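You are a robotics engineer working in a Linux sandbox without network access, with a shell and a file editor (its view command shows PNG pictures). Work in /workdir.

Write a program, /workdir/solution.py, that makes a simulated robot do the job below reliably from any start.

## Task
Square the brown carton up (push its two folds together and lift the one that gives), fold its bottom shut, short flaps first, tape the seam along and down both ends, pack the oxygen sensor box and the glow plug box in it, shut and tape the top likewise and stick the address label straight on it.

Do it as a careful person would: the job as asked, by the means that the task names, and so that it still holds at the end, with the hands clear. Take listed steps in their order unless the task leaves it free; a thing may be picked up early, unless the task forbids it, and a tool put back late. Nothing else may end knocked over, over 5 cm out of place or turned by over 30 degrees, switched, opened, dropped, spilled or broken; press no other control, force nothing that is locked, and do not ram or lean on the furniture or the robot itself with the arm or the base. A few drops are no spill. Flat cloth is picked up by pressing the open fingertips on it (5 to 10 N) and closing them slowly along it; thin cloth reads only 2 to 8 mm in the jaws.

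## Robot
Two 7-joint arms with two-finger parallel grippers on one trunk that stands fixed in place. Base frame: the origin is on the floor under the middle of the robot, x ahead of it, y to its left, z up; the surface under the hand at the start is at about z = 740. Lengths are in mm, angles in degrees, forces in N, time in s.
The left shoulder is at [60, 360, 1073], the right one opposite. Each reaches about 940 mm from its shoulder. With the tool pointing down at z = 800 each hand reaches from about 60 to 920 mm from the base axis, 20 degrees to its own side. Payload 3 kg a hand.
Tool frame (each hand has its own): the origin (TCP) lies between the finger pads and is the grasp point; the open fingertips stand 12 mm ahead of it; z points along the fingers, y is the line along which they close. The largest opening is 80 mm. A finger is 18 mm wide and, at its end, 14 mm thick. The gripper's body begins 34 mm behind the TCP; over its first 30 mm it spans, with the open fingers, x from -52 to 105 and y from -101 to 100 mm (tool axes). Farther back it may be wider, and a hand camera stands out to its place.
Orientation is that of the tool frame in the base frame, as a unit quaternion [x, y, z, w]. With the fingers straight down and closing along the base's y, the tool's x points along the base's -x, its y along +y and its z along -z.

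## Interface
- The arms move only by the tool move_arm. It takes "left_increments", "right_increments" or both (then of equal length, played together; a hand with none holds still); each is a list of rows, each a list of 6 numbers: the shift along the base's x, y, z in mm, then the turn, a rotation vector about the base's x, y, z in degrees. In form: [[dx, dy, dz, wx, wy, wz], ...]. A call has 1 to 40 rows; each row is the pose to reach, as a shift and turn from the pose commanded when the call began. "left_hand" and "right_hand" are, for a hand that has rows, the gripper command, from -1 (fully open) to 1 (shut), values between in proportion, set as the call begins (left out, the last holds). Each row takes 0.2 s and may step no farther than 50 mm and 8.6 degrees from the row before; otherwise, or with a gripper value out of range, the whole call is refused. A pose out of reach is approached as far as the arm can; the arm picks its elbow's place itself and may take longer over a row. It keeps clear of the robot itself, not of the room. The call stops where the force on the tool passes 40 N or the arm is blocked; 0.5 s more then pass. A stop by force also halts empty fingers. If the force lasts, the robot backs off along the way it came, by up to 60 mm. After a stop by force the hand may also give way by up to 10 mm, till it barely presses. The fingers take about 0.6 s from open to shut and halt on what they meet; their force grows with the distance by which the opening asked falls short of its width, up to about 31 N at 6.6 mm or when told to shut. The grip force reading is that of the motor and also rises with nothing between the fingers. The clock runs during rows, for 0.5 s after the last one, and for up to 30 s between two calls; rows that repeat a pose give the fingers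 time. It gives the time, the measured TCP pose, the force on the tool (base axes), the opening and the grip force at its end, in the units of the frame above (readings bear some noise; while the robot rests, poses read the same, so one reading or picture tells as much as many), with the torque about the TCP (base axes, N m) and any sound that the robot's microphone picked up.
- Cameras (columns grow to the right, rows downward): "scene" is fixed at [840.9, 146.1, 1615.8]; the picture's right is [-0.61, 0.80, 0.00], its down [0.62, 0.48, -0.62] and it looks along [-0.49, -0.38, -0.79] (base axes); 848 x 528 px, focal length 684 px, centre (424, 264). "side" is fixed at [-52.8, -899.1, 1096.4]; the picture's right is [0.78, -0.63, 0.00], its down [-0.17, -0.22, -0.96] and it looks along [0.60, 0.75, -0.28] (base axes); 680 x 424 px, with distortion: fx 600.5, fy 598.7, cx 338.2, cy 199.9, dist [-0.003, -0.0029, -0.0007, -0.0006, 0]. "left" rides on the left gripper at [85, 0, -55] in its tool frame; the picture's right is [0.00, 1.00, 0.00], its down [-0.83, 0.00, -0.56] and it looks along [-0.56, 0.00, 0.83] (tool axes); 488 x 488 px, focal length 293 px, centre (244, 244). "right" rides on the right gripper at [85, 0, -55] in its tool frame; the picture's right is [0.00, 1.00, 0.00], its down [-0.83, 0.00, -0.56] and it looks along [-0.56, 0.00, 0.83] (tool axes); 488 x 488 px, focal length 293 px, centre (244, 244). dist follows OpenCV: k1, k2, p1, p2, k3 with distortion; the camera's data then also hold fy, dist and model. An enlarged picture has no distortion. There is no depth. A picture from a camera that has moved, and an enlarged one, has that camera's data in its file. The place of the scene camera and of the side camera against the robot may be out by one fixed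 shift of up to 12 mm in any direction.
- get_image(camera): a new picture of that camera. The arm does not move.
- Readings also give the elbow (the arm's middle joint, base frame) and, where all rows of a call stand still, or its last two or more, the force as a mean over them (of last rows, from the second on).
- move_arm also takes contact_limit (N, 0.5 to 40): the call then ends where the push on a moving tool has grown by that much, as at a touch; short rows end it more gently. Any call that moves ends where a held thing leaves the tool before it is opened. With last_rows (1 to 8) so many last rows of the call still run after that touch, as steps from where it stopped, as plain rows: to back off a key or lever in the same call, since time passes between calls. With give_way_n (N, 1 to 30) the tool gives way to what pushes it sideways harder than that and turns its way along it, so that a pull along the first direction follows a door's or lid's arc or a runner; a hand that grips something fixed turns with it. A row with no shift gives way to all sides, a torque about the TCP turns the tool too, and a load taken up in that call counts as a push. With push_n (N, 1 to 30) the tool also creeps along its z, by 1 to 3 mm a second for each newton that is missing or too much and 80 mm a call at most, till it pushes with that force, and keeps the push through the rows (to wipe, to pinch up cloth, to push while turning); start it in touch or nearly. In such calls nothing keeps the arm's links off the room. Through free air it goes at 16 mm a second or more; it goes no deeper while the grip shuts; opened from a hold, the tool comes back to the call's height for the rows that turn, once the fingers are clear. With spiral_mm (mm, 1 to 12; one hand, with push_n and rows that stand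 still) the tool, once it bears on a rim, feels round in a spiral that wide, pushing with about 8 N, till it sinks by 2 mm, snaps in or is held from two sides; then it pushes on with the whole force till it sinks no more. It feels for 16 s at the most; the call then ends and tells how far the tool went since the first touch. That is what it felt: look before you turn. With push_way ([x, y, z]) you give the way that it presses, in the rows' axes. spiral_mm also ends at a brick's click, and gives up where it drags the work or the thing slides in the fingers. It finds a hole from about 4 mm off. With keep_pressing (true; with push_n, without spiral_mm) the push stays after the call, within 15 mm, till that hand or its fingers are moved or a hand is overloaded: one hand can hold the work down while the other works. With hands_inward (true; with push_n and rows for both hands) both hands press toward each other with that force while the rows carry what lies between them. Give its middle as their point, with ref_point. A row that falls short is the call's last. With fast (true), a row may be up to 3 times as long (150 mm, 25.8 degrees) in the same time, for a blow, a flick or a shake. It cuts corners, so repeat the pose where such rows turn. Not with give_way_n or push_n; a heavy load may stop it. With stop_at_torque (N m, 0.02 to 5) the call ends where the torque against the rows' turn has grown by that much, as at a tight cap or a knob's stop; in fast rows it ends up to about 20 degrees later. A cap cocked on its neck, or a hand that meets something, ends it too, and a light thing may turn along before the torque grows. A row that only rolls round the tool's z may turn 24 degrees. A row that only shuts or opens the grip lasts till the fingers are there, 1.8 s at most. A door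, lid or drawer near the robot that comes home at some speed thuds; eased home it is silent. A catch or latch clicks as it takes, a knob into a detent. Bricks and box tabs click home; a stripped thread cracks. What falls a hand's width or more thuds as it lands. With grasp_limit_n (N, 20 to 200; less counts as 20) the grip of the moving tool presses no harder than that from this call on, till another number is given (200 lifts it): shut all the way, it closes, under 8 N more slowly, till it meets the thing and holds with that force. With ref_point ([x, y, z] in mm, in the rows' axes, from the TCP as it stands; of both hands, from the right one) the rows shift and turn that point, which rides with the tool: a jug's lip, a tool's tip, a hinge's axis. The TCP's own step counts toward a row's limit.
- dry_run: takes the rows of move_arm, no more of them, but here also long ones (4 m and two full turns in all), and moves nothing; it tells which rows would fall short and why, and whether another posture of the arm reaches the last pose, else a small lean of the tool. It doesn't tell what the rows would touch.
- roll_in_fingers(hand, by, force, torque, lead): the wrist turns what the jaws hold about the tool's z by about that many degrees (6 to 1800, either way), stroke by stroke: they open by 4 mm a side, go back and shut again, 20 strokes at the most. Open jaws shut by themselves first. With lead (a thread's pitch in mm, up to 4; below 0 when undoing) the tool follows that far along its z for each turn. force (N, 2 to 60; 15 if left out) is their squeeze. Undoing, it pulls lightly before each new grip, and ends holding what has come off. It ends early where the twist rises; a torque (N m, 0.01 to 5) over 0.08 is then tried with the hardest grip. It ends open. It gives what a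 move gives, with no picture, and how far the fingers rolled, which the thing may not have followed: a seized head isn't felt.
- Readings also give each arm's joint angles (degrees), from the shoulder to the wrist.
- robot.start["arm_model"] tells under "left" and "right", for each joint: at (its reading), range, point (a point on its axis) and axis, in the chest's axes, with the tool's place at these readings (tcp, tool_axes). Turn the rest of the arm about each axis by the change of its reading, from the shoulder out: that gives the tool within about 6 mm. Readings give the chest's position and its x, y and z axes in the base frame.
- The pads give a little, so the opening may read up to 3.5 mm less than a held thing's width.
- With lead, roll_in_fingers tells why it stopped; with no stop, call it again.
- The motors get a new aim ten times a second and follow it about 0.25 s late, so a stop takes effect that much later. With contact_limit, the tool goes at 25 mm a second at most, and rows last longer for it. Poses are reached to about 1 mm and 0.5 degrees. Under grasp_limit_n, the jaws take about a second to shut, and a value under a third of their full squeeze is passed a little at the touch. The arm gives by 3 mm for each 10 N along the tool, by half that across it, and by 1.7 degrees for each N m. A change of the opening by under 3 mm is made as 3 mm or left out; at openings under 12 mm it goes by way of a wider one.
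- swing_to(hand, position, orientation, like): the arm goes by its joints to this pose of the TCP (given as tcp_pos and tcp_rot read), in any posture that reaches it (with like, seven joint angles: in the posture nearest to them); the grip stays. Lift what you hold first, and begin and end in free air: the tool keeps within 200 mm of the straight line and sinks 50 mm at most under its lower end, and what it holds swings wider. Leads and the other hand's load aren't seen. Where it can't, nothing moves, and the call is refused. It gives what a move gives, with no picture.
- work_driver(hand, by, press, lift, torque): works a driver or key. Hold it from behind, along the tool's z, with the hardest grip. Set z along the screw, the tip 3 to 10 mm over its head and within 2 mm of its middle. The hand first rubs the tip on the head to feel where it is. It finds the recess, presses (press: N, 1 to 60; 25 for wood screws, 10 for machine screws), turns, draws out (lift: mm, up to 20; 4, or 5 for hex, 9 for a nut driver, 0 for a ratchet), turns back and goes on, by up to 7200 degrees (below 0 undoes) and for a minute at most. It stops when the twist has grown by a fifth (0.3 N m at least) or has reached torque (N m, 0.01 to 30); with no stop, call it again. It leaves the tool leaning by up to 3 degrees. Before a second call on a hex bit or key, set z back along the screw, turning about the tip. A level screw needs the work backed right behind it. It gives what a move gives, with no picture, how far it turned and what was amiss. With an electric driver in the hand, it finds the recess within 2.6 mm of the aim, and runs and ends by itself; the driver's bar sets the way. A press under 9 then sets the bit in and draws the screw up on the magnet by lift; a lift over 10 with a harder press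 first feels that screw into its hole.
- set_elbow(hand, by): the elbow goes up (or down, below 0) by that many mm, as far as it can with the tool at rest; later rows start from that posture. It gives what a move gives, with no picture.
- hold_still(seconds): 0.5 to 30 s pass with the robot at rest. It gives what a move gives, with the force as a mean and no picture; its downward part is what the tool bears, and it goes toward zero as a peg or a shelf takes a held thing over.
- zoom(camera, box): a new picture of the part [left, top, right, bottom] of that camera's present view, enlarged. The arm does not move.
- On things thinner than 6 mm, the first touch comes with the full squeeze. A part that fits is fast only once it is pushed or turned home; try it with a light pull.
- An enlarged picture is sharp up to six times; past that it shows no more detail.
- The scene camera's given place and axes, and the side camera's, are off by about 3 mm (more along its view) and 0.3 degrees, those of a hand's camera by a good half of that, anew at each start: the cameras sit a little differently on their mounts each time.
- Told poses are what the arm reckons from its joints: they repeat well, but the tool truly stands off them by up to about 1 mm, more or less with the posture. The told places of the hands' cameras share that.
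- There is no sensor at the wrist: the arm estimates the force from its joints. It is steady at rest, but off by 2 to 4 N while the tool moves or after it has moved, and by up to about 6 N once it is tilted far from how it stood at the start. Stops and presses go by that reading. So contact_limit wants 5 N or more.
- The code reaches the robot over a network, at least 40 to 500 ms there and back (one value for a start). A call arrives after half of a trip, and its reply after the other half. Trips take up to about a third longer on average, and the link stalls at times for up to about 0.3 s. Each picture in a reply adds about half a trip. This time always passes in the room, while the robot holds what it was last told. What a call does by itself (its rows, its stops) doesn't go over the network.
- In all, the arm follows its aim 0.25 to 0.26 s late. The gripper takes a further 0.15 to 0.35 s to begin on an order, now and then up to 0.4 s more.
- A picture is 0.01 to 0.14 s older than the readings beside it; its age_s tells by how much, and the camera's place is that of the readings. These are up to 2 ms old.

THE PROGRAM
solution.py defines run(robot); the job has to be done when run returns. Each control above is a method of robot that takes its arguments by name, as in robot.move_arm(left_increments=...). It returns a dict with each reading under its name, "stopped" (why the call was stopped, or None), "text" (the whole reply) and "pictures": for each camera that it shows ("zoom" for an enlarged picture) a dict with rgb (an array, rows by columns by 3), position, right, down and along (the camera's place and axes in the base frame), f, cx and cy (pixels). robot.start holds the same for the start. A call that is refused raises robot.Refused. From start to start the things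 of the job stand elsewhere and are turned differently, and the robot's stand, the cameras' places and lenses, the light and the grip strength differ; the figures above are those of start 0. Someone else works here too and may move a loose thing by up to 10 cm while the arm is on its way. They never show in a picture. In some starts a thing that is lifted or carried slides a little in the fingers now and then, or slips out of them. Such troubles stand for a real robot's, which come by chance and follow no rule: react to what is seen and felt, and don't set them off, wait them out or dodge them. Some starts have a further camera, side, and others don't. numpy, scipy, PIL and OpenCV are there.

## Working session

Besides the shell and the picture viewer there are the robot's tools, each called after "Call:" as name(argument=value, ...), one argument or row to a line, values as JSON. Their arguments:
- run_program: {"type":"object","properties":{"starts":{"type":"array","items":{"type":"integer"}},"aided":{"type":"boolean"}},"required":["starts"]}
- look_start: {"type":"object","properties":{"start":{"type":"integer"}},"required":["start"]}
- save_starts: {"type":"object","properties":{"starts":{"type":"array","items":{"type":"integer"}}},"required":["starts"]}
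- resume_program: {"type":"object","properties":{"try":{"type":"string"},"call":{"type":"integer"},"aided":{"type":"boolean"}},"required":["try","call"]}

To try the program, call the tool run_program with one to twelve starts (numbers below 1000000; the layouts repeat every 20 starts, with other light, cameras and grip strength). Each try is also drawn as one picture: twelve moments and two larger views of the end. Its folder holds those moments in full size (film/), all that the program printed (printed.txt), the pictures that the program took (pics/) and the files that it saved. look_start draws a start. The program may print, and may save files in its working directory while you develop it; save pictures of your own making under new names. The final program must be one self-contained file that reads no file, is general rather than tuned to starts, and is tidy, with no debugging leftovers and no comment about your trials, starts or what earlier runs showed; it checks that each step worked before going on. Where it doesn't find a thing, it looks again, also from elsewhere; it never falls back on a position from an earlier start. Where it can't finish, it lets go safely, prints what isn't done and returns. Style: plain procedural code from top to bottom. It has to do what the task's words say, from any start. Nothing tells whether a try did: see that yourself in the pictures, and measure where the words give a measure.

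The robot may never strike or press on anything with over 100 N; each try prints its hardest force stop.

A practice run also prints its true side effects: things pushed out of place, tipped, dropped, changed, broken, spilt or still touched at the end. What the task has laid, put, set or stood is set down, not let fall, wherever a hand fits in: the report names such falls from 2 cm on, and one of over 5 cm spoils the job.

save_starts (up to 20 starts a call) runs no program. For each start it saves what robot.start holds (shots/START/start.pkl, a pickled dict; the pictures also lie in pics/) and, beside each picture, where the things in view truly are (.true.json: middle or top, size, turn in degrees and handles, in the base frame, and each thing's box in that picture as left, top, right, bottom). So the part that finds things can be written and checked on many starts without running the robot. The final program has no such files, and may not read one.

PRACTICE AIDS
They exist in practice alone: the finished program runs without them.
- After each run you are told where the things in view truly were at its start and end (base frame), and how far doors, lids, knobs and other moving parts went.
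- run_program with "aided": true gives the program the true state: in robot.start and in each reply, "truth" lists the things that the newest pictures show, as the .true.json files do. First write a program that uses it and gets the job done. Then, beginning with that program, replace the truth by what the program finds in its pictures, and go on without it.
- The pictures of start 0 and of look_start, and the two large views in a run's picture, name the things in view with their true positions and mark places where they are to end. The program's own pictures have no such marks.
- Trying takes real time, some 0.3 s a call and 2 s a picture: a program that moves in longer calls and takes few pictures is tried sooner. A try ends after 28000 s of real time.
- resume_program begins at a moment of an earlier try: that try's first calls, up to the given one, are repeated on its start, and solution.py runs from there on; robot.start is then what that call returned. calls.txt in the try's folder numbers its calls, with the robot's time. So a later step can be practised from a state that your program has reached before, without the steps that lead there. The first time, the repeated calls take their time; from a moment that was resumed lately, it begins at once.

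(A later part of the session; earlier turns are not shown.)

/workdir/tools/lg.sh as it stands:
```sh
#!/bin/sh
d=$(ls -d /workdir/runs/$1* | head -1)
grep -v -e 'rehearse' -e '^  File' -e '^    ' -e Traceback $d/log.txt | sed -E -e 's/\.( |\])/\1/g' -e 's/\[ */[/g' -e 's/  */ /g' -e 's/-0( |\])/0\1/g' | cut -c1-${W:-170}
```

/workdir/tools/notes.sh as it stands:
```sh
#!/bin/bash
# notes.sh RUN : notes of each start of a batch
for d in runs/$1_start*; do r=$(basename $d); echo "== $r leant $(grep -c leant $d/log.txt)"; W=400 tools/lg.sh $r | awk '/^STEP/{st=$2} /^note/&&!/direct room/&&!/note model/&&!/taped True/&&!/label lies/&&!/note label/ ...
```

Call:
run_program(
  starts=[34,38,30,21,23,24,26,28],
  aided=true,
)

```text
start 34: the program ran to its end; ended at 1511 s after 594 calls; force stops 0; side effects: none; picture: runs/113_start34/film.png
truly, at the start (base frame, mm): brown carton middle [619.0, -207.0, 742.0], turned -78.0 degrees; oxygen sensor box middle [654.0, 48.0, 760.0], turned -149.0 degrees; brown carton inside top [576.0, -217.0, 828.0], turned -78.0 degrees; glow plug box middle [631.0, 187.0, 757.0], turned -78.0 degrees; address label middle [863.0, -1.0, 815.0], turned -91.0 degrees; brown carton back bottom flap middle [563.0, -393.0, 752.0], turned to 0.0 degrees (shut 90.0, open 0.0); brown carton right bottom flap middle [574.0, -427.0, 745.0], turned to -0.0 degrees (shut 90.0, open 0.0); brown carton front bottom flap middle [528.0, -227.0, 742.0], turned to 0.0 degrees (shut 90.0, open 0.0); brown carton left bottom flap middle [524.0, -192.0, 749.0], turned to 0.0 degrees (shut 90.0, open 0.0); brown carton back wall middle [655.0, -373.0, 752.0], turned to 178.0 degrees (shut 90.0, open 0.0); brown carton right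 wall middle [662.0, -408.0, 745.0], turned to 2.0 degrees (shut 90.0, open 0.0); brown carton left wall middle [612.0, -173.0, 749.0], turned to 2.0 degrees (shut 90.0, open 0.0); brown carton back top flap middle [747.0, -354.0, 752.0], turned to 0.0 degrees (shut 90.0, open 0.0); brown carton right top flap middle [750.0, -389.0, 745.0], turned to -0.0 degrees (shut 90.0, open 0.0); brown carton front top flap middle [711.0, -188.0, 742.0], turned to 0.0 degrees (shut 90.0, open 0.0); brown carton left top flap middle [700.0, -154.0, 749.0], turned to 0.0 degrees (shut 90.0, open 0.0)
truly, at the end (base frame, mm): brown carton middle [562.0, -109.0, 792.0], turned 37.0 degrees; oxygen sensor box middle [615.0, -188.0, 763.0], turned 126.0 degrees; brown carton inside top [614.0, -178.0, 748.0], turned 37.0 degrees; glow plug box middle [603.0, -172.0, 801.0], turned 126.0 degrees; address label middle [636.0, -210.0, 845.0], turned -54.0 degrees
truly, parts that move: brown carton back bottom flap turns from 90 (shut) to 0 (open) degrees: 0 at the start, -12.1 to 90.5 on the way, 90 at the end; brown carton right bottom flap turns from 90 (shut) to 0 (open) degrees: -0 at the start, -0 to 172 on the way, 91.7 at the end; brown carton front bottom flap turns from 90 (shut) to 0 (open) degrees: 0 at the start, -11.8 to 90.4 on the way, 90 at the end; brown carton left bottom flap turns from 90 (shut) to 0 (open) degrees: 0 at the start, 0 to 172 on the way, 92.5 at the end; brown carton back wall turns from 90 (shut) to 0 (open) degrees: 178 at the start, 45 to 178 on the way, 88 at the end; brown carton right wall turns from 90 (shut) to 0 (open) degrees: 2 at the start, 2 to 135 on the way, 92 at the end; brown carton left wall turns from 90 (shut) to 0 (open)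 degrees: 2 at the start, 2 to 135 on the way, 92 at the end; brown carton back top flap turns from 90 (shut) to 0 (open) degrees: 0 at the start, -11.5 to 90.4 on the way, 90.4 at the end
DONE to 18 call 590 MB 379 cpu 400

start 38: the program ran to its end; ended at 1496 s after 528 calls; force stops 0; side effects: none; picture: runs/113_start38/film.png
truly, at the start (base frame, mm): oxygen sensor box middle [374.0, 71.0, 760.0], turned -9.0 degrees; brown carton inside top [376.0, -152.0, 828.0], turned -70.0 degrees; glow plug box middle [391.0, 190.0, 757.0], turned -175.0 degrees; address label middle [571.0, 81.0, 815.0], turned -101.0 degrees; label feeder middle [596.0, 76.0, 777.0], turned -101.0 degrees; brown carton back wall middle [476.0, -296.0, 752.0], turned to 178.0 degrees (shut 90.0, open 0.0); brown carton right wall middle [488.0, -329.0, 745.0], turned to 2.0 degrees (shut 90.0, open 0.0); brown carton back bottom flap middle [388.0, -328.0, 752.0], turned to 0.0 degrees (shut 90.0, open 0.0); brown carton back top flap middle [564.0, -264.0, 752.0], turned to 0.0 degrees (shut 90.0, open 0.0); brown carton right bottom flap middle [404.0, -360.0, 745.0], turned to -0.0 degrees (shut 90.0, open 0.0); brown carton right top flap middle [573.0, -298.0, 745.0], turned to -0.0 degrees (shut 90.0, open 0.0); brown carton front bottom flap middle [330.0, -169.0, 742.0], turned to 0.0 degrees (shut 90.0, open 0.0); brown carton left wall middle [406.0, -103.0, 749.0], turned to 2.0 degrees (shut 90.0, open 0.0); brown carton front top flap middle [506.0, -104.0, 742.0], turned to 0.0 degrees (shut 90.0, open 0.0); brown carton left bottom flap middle [321.0, -134.0, 749.0], turned to 0.0 degrees (shut 90.0, open 0.0); brown carton left top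 flap middle [490.0, -72.0, 749.0], turned to 0.0 degrees (shut 90.0, open 0.0)
truly, at the end (base frame, mm): brown carton middle [499.0, -98.0, 792.0], turned 37.0 degrees; oxygen sensor box middle [556.0, -178.0, 763.0], turned -53.0 degrees; brown carton inside top [551.0, -168.0, 748.0], turned 37.0 degrees; glow plug box middle [555.0, -176.0, 801.0], turned 127.0 degrees; address label middle [582.0, -196.0, 845.0], turned -54.0 degrees; red tape gun middle [513.0, -548.0, 769.0], turned 8.0 degrees
truly, parts that move: brown carton back wall turns from 90 (shut) to 0 (open) degrees: 178 at the start, 45 to 178 on the way, 88 at the end; brown carton right wall turns from 90 (shut) to 0 (open) degrees: 2 at the start, 2 to 135 on the way, 92 at the end; brown carton back bottom flap turns from 90 (shut) to 0 (open) degrees: 0 at the start, -12 to 90.6 on the way, 90 at the end; brown carton back top flap turns from 90 (shut) to 0 (open) degrees: 0 at the start, -11.2 to 90.4 on the way, 90.4 at the end; brown carton right bottom flap turns from 90 (shut) to 0 (open) degrees: -0 at the start, -0 to 172 on the way, 93.8 at the end; brown carton right top flap turns from 90 (shut) to 0 (open) degrees: -0 at the start, -0 to 172 on the way, 97.6 at the end; brown carton front bottom flap turns from 90 (shut) to 0 (open) degrees: 0 at the start, -11.9 to 90.7 on the way, 90 at the end; brown carton left wall turns from 90 (shut) to 0 (open) degrees: 2 at the start, 2 to 135 on the way, 92 at the end
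DONE to 18 call 528 MB 379 cpu 433

start 30: the program ran to its end; ended at 1423 s after 510 calls; force stops 0; side effects: none; picture: runs/113_start30/film.png
truly, at the start (base frame, mm): brown carton middle [447.0, -186.0, 742.0], turned -67.0 degrees; oxygen sensor box middle [509.0, 26.0, 760.0], turned -41.0 degrees; brown carton inside top [406.0, -203.0, 828.0], turned -67.0 degrees; glow plug box middle [555.0, 184.0, 757.0], turned -22.0 degrees; address label middle [698.0, -22.0, 815.0], turned -112.0 degrees; brown carton back wall middle [515.0, -342.0, 752.0], turned to 178.0 degrees (shut 90.0, open 0.0); brown carton right wall middle [529.0, -374.0, 745.0], turned to 2.0 degrees (shut 90.0, open 0.0); brown carton back bottom flap middle [429.0, -379.0, 752.0], turned to 0.0 degrees (shut 90.0, open 0.0); brown carton back top flap middle [601.0, -304.0, 752.0], turned to 0.0 degrees (shut 90.0, open 0.0); brown carton right bottom flap middle [446.0, -410.0, 745.0], turned to -0.0 degrees (shut 90.0, open 0.0); brown carton right top flap middle [611.0, -338.0, 745.0], turned to -0.0 degrees (shut 90.0, open 0.0); brown carton front bottom flap middle [361.0, -223.0, 742.0], turned to 0.0 degrees (shut 90.0, open 0.0); brown carton left wall middle [433.0, -154.0, 749.0], turned to 2.0 degrees (shut 90.0, open 0.0); brown carton left top flap middle [516.0, -118.0, 749.0], turned to 0.0 degrees (shut 90.0, open 0.0); label feeder middle [722.0, -32.0, 777.0], turned -112.0 degrees; brown carton front top flap middle [534.0, -148.0, 742.0], turned to 0.0 degrees (shut 90.0, open 0.0)
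truly, at the end (base frame, mm): brown carton middle [494.0, -168.0, 792.0], turned 30.0 degrees; oxygen sensor box middle [537.0, -250.0, 763.0], turned 120.0 degrees; brown carton inside top [537.0, -243.0, 748.0], turned 30.0 degrees; glow plug box middle [537.0, -251.0, 801.0], turned -60.0 degrees; address label middle [561.0, -279.0, 845.0], turned -61.0 degrees; brown carton back top flap middle [554.0, -284.0, 843.0], turned to 90.4 degrees (shut 90.0, open 0.0); brown carton left top flap middle [467.0, -285.0, 834.0], turned to 97.4 degrees (shut 90.0, open 0.0)
truly, parts that move: brown carton back wall turns from 90 (shut) to 0 (open) degrees: 178 at the start, 45 to 178 on the way, 88 at the end; brown carton right wall turns from 90 (shut) to 0 (open) degrees: 2 at the start, 2 to 135 on the way, 92 at the end; brown carton back bottom flap turns from 90 (shut) to 0 (open) degrees: 0 at the start, -11.8 to 90.4 on the way, 90 at the end; brown carton back top flap turns from 90 (shut) to 0 (open) degrees: 0 at the start, -11.4 to 90.4 on the way, 90.4 at the end; brown carton right bottom flap turns from 90 (shut) to 0 (open) degrees: -0 at the start, -0 to 172 on the way, 93.3 at the end; brown carton right top flap turns from 90 (shut) to 0 (open) degrees: -0 at the start, -0 to 172 on the way, 97.4 at the end; brown carton front bottom flap turns from 90 (shut) to 0 (open) degrees: 0 at the start, -13.5 to 90.6 on the way, 90 at the end; brown carton left wall turns from 90 (shut) to 0 (open) degrees: 2 at the start, 2 to 135 on the way, 92 at the end
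DONE to 18 call 510 MB 375 cpu 414

start 21: the program ran to its end; ended at 1439 s after 531 calls; force stops 0; side effects: none; picture: runs/113_start21/film.png
truly, at the start (base frame, mm): brown carton middle [440.0, -226.0, 742.0], turned -86.0 degrees; oxygen sensor box middle [401.0, 20.0, 760.0], turned 117.0 degrees; brown carton inside top [395.0, -229.0, 828.0], turned -86.0 degrees; glow plug box middle [454.0, 201.0, 757.0], turned 45.0 degrees; address label middle [590.0, 38.0, 815.0], turned -65.0 degrees; label feeder middle [613.0, 49.0, 777.0], turned -65.0 degrees; brown carton back top flap middle [544.0, -390.0, 752.0], turned to 0.0 degrees (shut 90.0, open 0.0); brown carton right top flap middle [542.0, -425.0, 745.0], turned to -0.0 degrees (shut 90.0, open 0.0); brown carton back wall middle [450.0, -395.0, 752.0], turned to 178.0 degrees (shut 90.0, open 0.0); brown carton right wall middle [453.0, -431.0, 745.0], turned to 2.0 degrees (shut 90.0, open 0.0); brown carton front top flap middle [533.0, -220.0, 742.0], turned to 0.0 degrees (shut 90.0, open 0.0); brown carton back bottom flap middle [357.0, -401.0, 752.0], turned to 0.0 degrees (shut 90.0, open 0.0); brown carton right bottom flap middle [363.0, -436.0, 745.0], turned to -0.0 degrees (shut 90.0, open 0.0); brown carton left top flap middle [527.0, -185.0, 749.0], turned to 0.0 degrees (shut 90.0, open 0.0); brown carton left wall middle [437.0, -191.0, 749.0], turned to 2.0 degrees (shut 90.0, open 0.0); red tape gun middle [535.0, -638.0, 769.0], turned -9.0 degrees
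truly, at the end (base frame, mm): brown carton middle [513.0, -121.0, 792.0], turned 34.0 degrees; oxygen sensor box middle [563.0, -200.0, 763.0], turned 124.0 degrees; brown carton inside top [561.0, -193.0, 748.0], turned 34.0 degrees; glow plug box middle [563.0, -201.0, 801.0], turned -56.0 degrees; address label middle [592.0, -222.0, 845.0], turned -56.0 degrees
truly, parts that move: brown carton back top flap turns from 90 (shut) to 0 (open) degrees: 0 at the start, -11.5 to 90.4 on the way, 90.4 at the end; brown carton right top flap turns from 90 (shut) to 0 (open) degrees: -0 at the start, -0.2 to 172 on the way, 97.5 at the end; brown carton back wall turns from 90 (shut) to 0 (open) degrees: 178 at the start, 45 to 178 on the way, 88 at the end; brown carton right wall turns from 90 (shut) to 0 (open) degrees: 2 at the start, 2 to 135 on the way, 92 at the end; brown carton front top flap turns from 90 (shut) to 0 (open) degrees: 0 at the start, -11.1 to 90.5 on the way, 90.4 at the end; brown carton back bottom flap turns from 90 (shut) to 0 (open) degrees: 0 at the start, -11.9 to 90.6 on the way, 90 at the end; brown carton right bottom flap turns from 90 (shut) to 0 (open) degrees: -0 at the start, -0 to 172 on the way, 93.6 at the end; brown carton left top flap turns from 90 (shut) to 0 (open) degrees: 0 at the start, 0 to 172 on the way, 97.7 at the end
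DONE to 18 call 528 MB 379 cpu 421

start 23: the program ran to its end; ended at 1557 s after 576 calls; force stops 0; side effects: none; picture: runs/113_start23/film.png
truly, at the start (base frame, mm): oxygen sensor box middle [421.0, 2.0, 760.0], turned 171.0 degrees; brown carton inside top [425.0, -165.0, 828.0], turned -90.0 degrees; glow plug box middle [388.0, 141.0, 757.0], turned 60.0 degrees; address label middle [585.0, 90.0, 815.0], turned -90.0 degrees; label feeder middle [611.0, 90.0, 777.0], turned -90.0 degrees; brown carton left wall middle [470.0, -130.0, 749.0], turned to 2.0 degrees (shut 90.0, open 0.0); brown carton back wall middle [470.0, -335.0, 752.0], turned to 178.0 degrees (shut 90.0, open 0.0); brown carton front bottom flap middle [376.0, -165.0, 742.0], turned to 0.0 degrees (shut 90.0, open 0.0); brown carton front top flap middle [564.0, -165.0, 742.0], turned to 0.0 degrees (shut 90.0, open 0.0); brown carton left bottom flap middle [380.0, -130.0, 749.0], turned to 0.0 degrees (shut 90.0, open 0.0); brown carton left top flap middle [560.0, -130.0, 749.0], turned to 0.0 degrees (shut 90.0, open 0.0); brown carton back bottom flap middle [376.0, -335.0, 752.0], turned to 0.0 degrees (shut 90.0, open 0.0); brown carton back top flap middle [564.0, -335.0, 752.0], turned to 0.0 degrees (shut 90.0, open 0.0); brown carton right wall middle [470.0, -370.0, 745.0], turned to 2.0 degrees (shut 90.0, open 0.0); brown carton right bottom flap middle [380.0, -370.0, 745.0], turned to -0.0 degrees (shut 90.0, open 0.0); brown carton right top flap middle [560.0, -370.0, 745.0], turned to -0.0 degrees (shut 90.0, open 0.0)
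truly, at the end (base frame, mm): brown carton middle [522.0, -94.0, 792.0], turned 33.0 degrees; oxygen sensor box middle [572.0, -177.0, 763.0], turned 123.0 degrees; brown carton inside top [568.0, -167.0, 748.0], turned 33.0 degrees; glow plug box middle [573.0, -178.0, 801.0], turned -57.0 degrees; address label middle [595.0, -201.0, 845.0], turned -57.0 degrees; red tape gun middle [485.0, -585.0, 769.0], turned 11.0 degrees
truly, parts that move: brown carton left wall turns from 90 (shut) to 0 (open) degrees: 2 at the start, 2 to 135 on the way, 92 at the end; brown carton back wall turns from 90 (shut) to 0 (open) degrees: 178 at the start, 45 to 178 on the way, 88 at the end; brown carton front bottom flap turns from 90 (shut) to 0 (open) degrees: 0 at the start, -12.2 to 90.6 on the way, 90 at the end; brown carton front top flap turns from 90 (shut) to 0 (open) degrees: 0 at the start, -11.2 to 90.4 on the way, 90.4 at the end; brown carton left bottom flap turns from 90 (shut) to 0 (open) degrees: 0 at the start, 0 to 172 on the way, 93.5 at the end; brown carton left top flap turns from 90 (shut) to 0 (open) degrees: 0 at the start, 0 to 172 on the way, 97.5 at the end; brown carton back bottom flap turns from 90 (shut) to 0 (open) degrees: 0 at the start, -12.1 to 90.6 on the way, 90 at the end; brown carton back top flap turns from 90 (shut) to 0 (open) degrees: 0 at the start, -11.4 to 90.4 on the way, 90.4 at the end
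DONE to 18 call 569 MB 379 cpu 438

start 24: the program ran to its end; ended at 1609 s after 626 calls; force stops 0; side effects: none; picture: runs/113_start24/film.png
truly, at the start (base frame, mm): oxygen sensor box middle [310.0, 40.0, 760.0], turned -2.0 degrees; brown carton inside top [325.0, -165.0, 828.0], turned -90.0 degrees; glow plug box middle [283.0, 150.0, 757.0], turned -118.0 degrees; address label middle [485.0, 90.0, 815.0], turned -90.0 degrees; label feeder middle [511.0, 90.0, 777.0], turned -90.0 degrees; brown carton back top flap middle [464.0, -335.0, 752.0], turned to 0.0 degrees (shut 90.0, open 0.0); brown carton right top flap middle [460.0, -370.0, 745.0], turned to -0.0 degrees (shut 90.0, open 0.0); leaflet middle [769.0, -250.0, 873.0], turned -90.0 degrees; brown carton back wall middle [370.0, -335.0, 752.0], turned to 178.0 degrees (shut 90.0, open 0.0); brown carton right wall middle [370.0, -370.0, 745.0], turned to 2.0 degrees (shut 90.0, open 0.0); red tape gun middle [384.0, -586.0, 769.0], turned 10.0 degrees; brown carton front top flap middle [464.0, -165.0, 742.0], turned to 0.0 degrees (shut 90.0, open 0.0); brown carton right bottom flap middle [280.0, -370.0, 745.0], turned to -0.0 degrees (shut 90.0, open 0.0); brown carton back bottom flap middle [276.0, -335.0, 752.0], turned to 0.0 degrees (shut 90.0, open 0.0); brown carton left top flap middle [460.0, -130.0, 749.0], turned to 0.0 degrees (shut 90.0, open 0.0); brown carton left wall middle [370.0, -130.0, 749.0], turned to 2.0 degrees (shut 90.0, open 0.0)
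truly, at the end (base frame, mm): brown carton middle [456.0, -183.0, 792.0], turned 33.0 degrees; oxygen sensor box middle [506.0, -263.0, 763.0], turned -57.0 degrees; brown carton inside top [504.0, -255.0, 748.0], turned 33.0 degrees; glow plug box middle [500.0, -259.0, 801.0], turned 122.0 degrees; address label middle [529.0, -287.0, 845.0], turned -56.0 degrees; brown carton back top flap middle [522.0, -295.0, 843.0], turned to 90.4 degrees (shut 90.0, open 0.0); brown carton left top flap middle [436.0, -302.0, 834.0], turned to 97.2 degrees (shut 90.0, open 0.0); red tape gun middle [385.0, -587.0, 769.0], turned 11.0 degrees
truly, parts that move: brown carton back top flap turns from 90 (shut) to 0 (open) degrees: 0 at the start, -11.8 to 90.4 on the way, 90.4 at the end; brown carton right top flap turns from 90 (shut) to 0 (open) degrees: -0 at the start, -0 to 172 on the way, 97 at the end; brown carton back wall turns from 90 (shut) to 0 (open) degrees: 178 at the start, 45 to 178 on the way, 88 at the end; brown carton right wall turns from 90 (shut) to 0 (open) degrees: 2 at the start, 2 to 135 on the way, 92 at the end; brown carton front top flap turns from 90 (shut) to 0 (open) degrees: 0 at the start, -11.7 to 90.4 on the way, 90.4 at the end; brown carton right bottom flap turns from 90 (shut) to 0 (open) degrees: -0 at the start, -0 to 172 on the way, 93.3 at the end; brown carton back bottom flap turns from 90 (shut) to 0 (open) degrees: 0 at the start, -11.9 to 90.6 on the way, 90 at the end; brown carton left top flap turns from 90 (shut) to 0 (open) degrees: 0 at the start, 0 to 172 on the way, 97.2 at the end
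DONE to 18 call 622 MB 379 cpu 472

start 26: the program ran to its end; ended at 1572 s after 629 calls; force stops 0; side effects: none; picture: runs/113_start26/film.png
truly, at the start (base frame, mm): brown carton middle [399.0, -164.0, 742.0], turned -76.0 degrees; oxygen sensor box middle [438.0, 59.0, 760.0], turned 5.0 degrees; brown carton inside top [356.0, -175.0, 828.0], turned -76.0 degrees; glow plug box middle [372.0, 191.0, 757.0], turned -42.0 degrees; address label middle [502.0, 220.0, 815.0], turned -104.0 degrees; label feeder middle [527.0, 213.0, 777.0], turned -104.0 degrees; brown carton front top flap middle [490.0, -141.0, 742.0], turned to 0.0 degrees (shut 90.0, open 0.0); brown carton left top flap middle [478.0, -108.0, 749.0], turned to 0.0 degrees (shut 90.0, open 0.0); brown carton back top flap middle [531.0, -306.0, 752.0], turned to 0.0 degrees (shut 90.0, open 0.0); brown carton left wall middle [390.0, -130.0, 749.0], turned to 2.0 degrees (shut 90.0, open 0.0); brown carton back wall middle [440.0, -329.0, 752.0], turned to 178.0 degrees (shut 90.0, open 0.0); brown carton left bottom flap middle [303.0, -152.0, 749.0], turned to 0.0 degrees (shut 90.0, open 0.0); brown carton front bottom flap middle [308.0, -187.0, 742.0], turned to 0.0 degrees (shut 90.0, open 0.0); brown carton back bottom flap middle [349.0, -352.0, 752.0], turned to 0.0 degrees (shut 90.0, open 0.0); leaflet middle [780.0, -102.0, 873.0], turned -100.0 degrees; brown carton right bottom flap middle [361.0, -385.0, 745.0], turned to -0.0 degrees (shut 90.0, open 0.0)
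truly, at the end (base frame, mm): brown carton middle [417.0, -217.0, 792.0], turned 44.0 degrees; oxygen sensor box middle [481.0, -289.0, 763.0], turned 134.0 degrees; brown carton inside top [477.0, -280.0, 748.0], turned 44.0 degrees; glow plug box middle [480.0, -289.0, 801.0], turned 134.0 degrees; address label middle [504.0, -310.0, 845.0], turned -47.0 degrees; brown carton back top flap middle [502.0, -316.0, 843.0], turned to 90.3 degrees (shut 90.0, open 0.0); brown carton left top flap middle [418.0, -338.0, 834.0], turned to 97.1 degrees (shut 90.0, open 0.0); red tape gun middle [464.0, -540.0, 769.0], turned 15.0 degrees; brown carton back wall middle [532.0, -347.0, 792.0], turned to 88.0 degrees (shut 90.0, open 0.0); brown carton left wall middle [386.0, -366.0, 792.0], turned to 92.0 degrees (shut 90.0, open 0.0)
truly, parts that move: brown carton front top flap turns from 90 (shut) to 0 (open) degrees: 0 at the start, -11.6 to 90.4 on the way, 90.4 at the end; brown carton left top flap turns from 90 (shut) to 0 (open) degrees: 0 at the start, 0 to 172 on the way, 97.1 at the end; brown carton back top flap turns from 90 (shut) to 0 (open) degrees: 0 at the start, -11.5 to 90.4 on the way, 90.3 at the end; brown carton left wall turns from 90 (shut) to 0 (open) degrees: 2 at the start, 2 to 135 on the way, 92 at the end; brown carton back wall turns from 90 (shut) to 0 (open) degrees: 178 at the start, 45 to 178 on the way, 88 at the end; brown carton left bottom flap turns from 90 (shut) to 0 (open) degrees: 0 at the start, 0 to 172 on the way, 92.6 at the end; brown carton front bottom flap turns from 90 (shut) to 0 (open) degrees: 0 at the start, -12 to 90.5 on the way, 90 at the end; brown carton back bottom flap turns from 90 (shut) to 0 (open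) degrees: 0 at the start, -12 to 90.7 on the way, 90 at the end
DONE to 18 call 626 MB 715 cpu 497

start 28: the program ran to its end; ended at 1446 s after 531 calls; force stops 0; side effects: none; picture: runs/113_start28/film.png
truly, at the start (base frame, mm): brown carton middle [475.0, -160.0, 742.0], turned -98.0 degrees; oxygen sensor box middle [307.0, 109.0, 760.0], turned -113.0 degrees; brown carton inside top [431.0, -153.0, 828.0], turned -98.0 degrees; glow plug box middle [407.0, 259.0, 757.0], turned 89.0 degrees; address label middle [488.0, 201.0, 815.0], turned -87.0 degrees; leaflet middle [725.0, -158.0, 873.0], turned -93.0 degrees; label feeder middle [513.0, 202.0, 777.0], turned -87.0 degrees; brown carton front top flap middle [568.0, -173.0, 742.0], turned to 0.0 degrees (shut 90.0, open 0.0); brown carton back top flap middle [544.0, -341.0, 752.0], turned to 0.0 degrees (shut 90.0, open 0.0); brown carton left top flap middle [569.0, -138.0, 749.0], turned to 0.0 degrees (shut 90.0, open 0.0); brown carton right top flap middle [535.0, -375.0, 745.0], turned to -0.0 degrees (shut 90.0, open 0.0); brown carton back wall middle [451.0, -328.0, 752.0], turned to 178.0 degrees (shut 90.0, open 0.0); brown carton left wall middle [480.0, -125.0, 749.0], turned to 2.0 degrees (shut 90.0, open 0.0); brown carton right wall middle [446.0, -363.0, 745.0], turned to 2.0 degrees (shut 90.0, open 0.0); brown carton front bottom flap middle [382.0, -146.0, 742.0], turned to 0.0 degrees (shut 90.0, open 0.0); brown carton left bottom flap middle [391.0, -112.0, 749.0], turned to 0.0 degrees (shut 90.0, open 0.0)
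truly, at the end (base frame, mm): brown carton middle [389.0, -132.0, 792.0], turned 55.0 degrees; oxygen sensor box middle [468.0, -188.0, 763.0], turned -35.0 degrees; brown carton inside top [460.0, -181.0, 748.0], turned 55.0 degrees; glow plug box middle [456.0, -180.0, 801.0], turned -35.0 degrees; address label middle [495.0, -200.0, 845.0], turned -35.0 degrees; red tape gun middle [389.0, -565.0, 769.0], turned 33.0 degrees
truly, parts that move: brown carton front top flap turns from 90 (shut) to 0 (open) degrees: 0 at the start, -11.7 to 90.5 on the way, 90.5 at the end; brown carton back top flap turns from 90 (shut) to 0 (open) degrees: 0 at the start, -11.8 to 90.5 on the way, 90.4 at the end; brown carton left top flap turns from 90 (shut) to 0 (open) degrees: 0 at the start, 0 to 170.4 on the way, 96.3 at the end; brown carton right top flap turns from 90 (shut) to 0 (open) degrees: -0 at the start, -0 to 172 on the way, 97.1 at the end; brown carton back wall turns from 90 (shut) to 0 (open) degrees: 178 at the start, 45 to 178 on the way, 88.5 at the end; brown carton left wall turns from 90 (shut) to 0 (open) degrees: 2 at the start, 2 to 135 on the way, 91.5 at the end; brown carton right wall turns from 90 (shut) to 0 (open) degrees: 2 at the start, 2 to 135 on the way, 91.5 at the end; brown carton front bottom flap turns from 90 (shut) to 0 (open) degrees: 0 at the start, -15.8 to 90.5 on the way, 90 at the end
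DONE to 18 call 531 MB 379 cpu 419
```

```bash
cd /workdir && ls && ls runs | tail -20 && tools/notes.sh 113
```

```text
__pycache__
dev
out
pics
runs
shots
solution.py
src
start0
tools
108_start37
109_start37
110_start37
111_start36
112_start20
112_start27
112_start29
112_start32
112_start34
112_start37
112_start38
112_start39
113_start21
113_start23
113_start24
113_start26
113_start28
113_start30
113_start34
113_start38
== 113_start21 leant 0
== 113_start23 leant 0
      1 14: note trouble: stopped (right hand): the held thing left the tool; the commanded pose is now the measured one
      1 14: note trouble: stopped in row 1 (right hand): the held thing left the tool; the commanded pose is now the measured one
      1 14: note MOVED #456 red tape gun [387.0, -251.0, 1062.0] 24.0 -> [440.0, -581.0, 769.0] -17.0 0
== 113_start24 leant 0
      1 6: note trouble: stopped (right hand): the held thing left the tool; the commanded pose is now the measured one
      1 6: note taped False
      1 6: note MOVED #255 red tape gun [417.0, -750.0, 767.0] 6.0 -> [470.0, -747.0, 919.0] 5.0 113
      1 6: note MOVED #256 red tape gun [470.0, -747.0, 919.0] 5.0 -> [329.0, -598.0, 922.0] -170.0 77
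      1 6: note MOVED #257 red tape gun [329.0, -598.0, 922.0] -170.0 -> [372.0, -590.0, 784.0] -169.0 6
      1 6: note MOVED #258 red tape gun [372.0, -590.0, 784.0] -169.0 -> [374.0, -591.0, 772.0] -169.0 1
== 113_start26 leant 0
      2 0: note trouble: could not find the leaflet
== 113_start28 leant 0
== 113_start30 leant 0
== 113_start34 leant 0
      1 6: note taped False
      1 7: note trouble: the arms have no room for this
== 113_start38 leant 0
```

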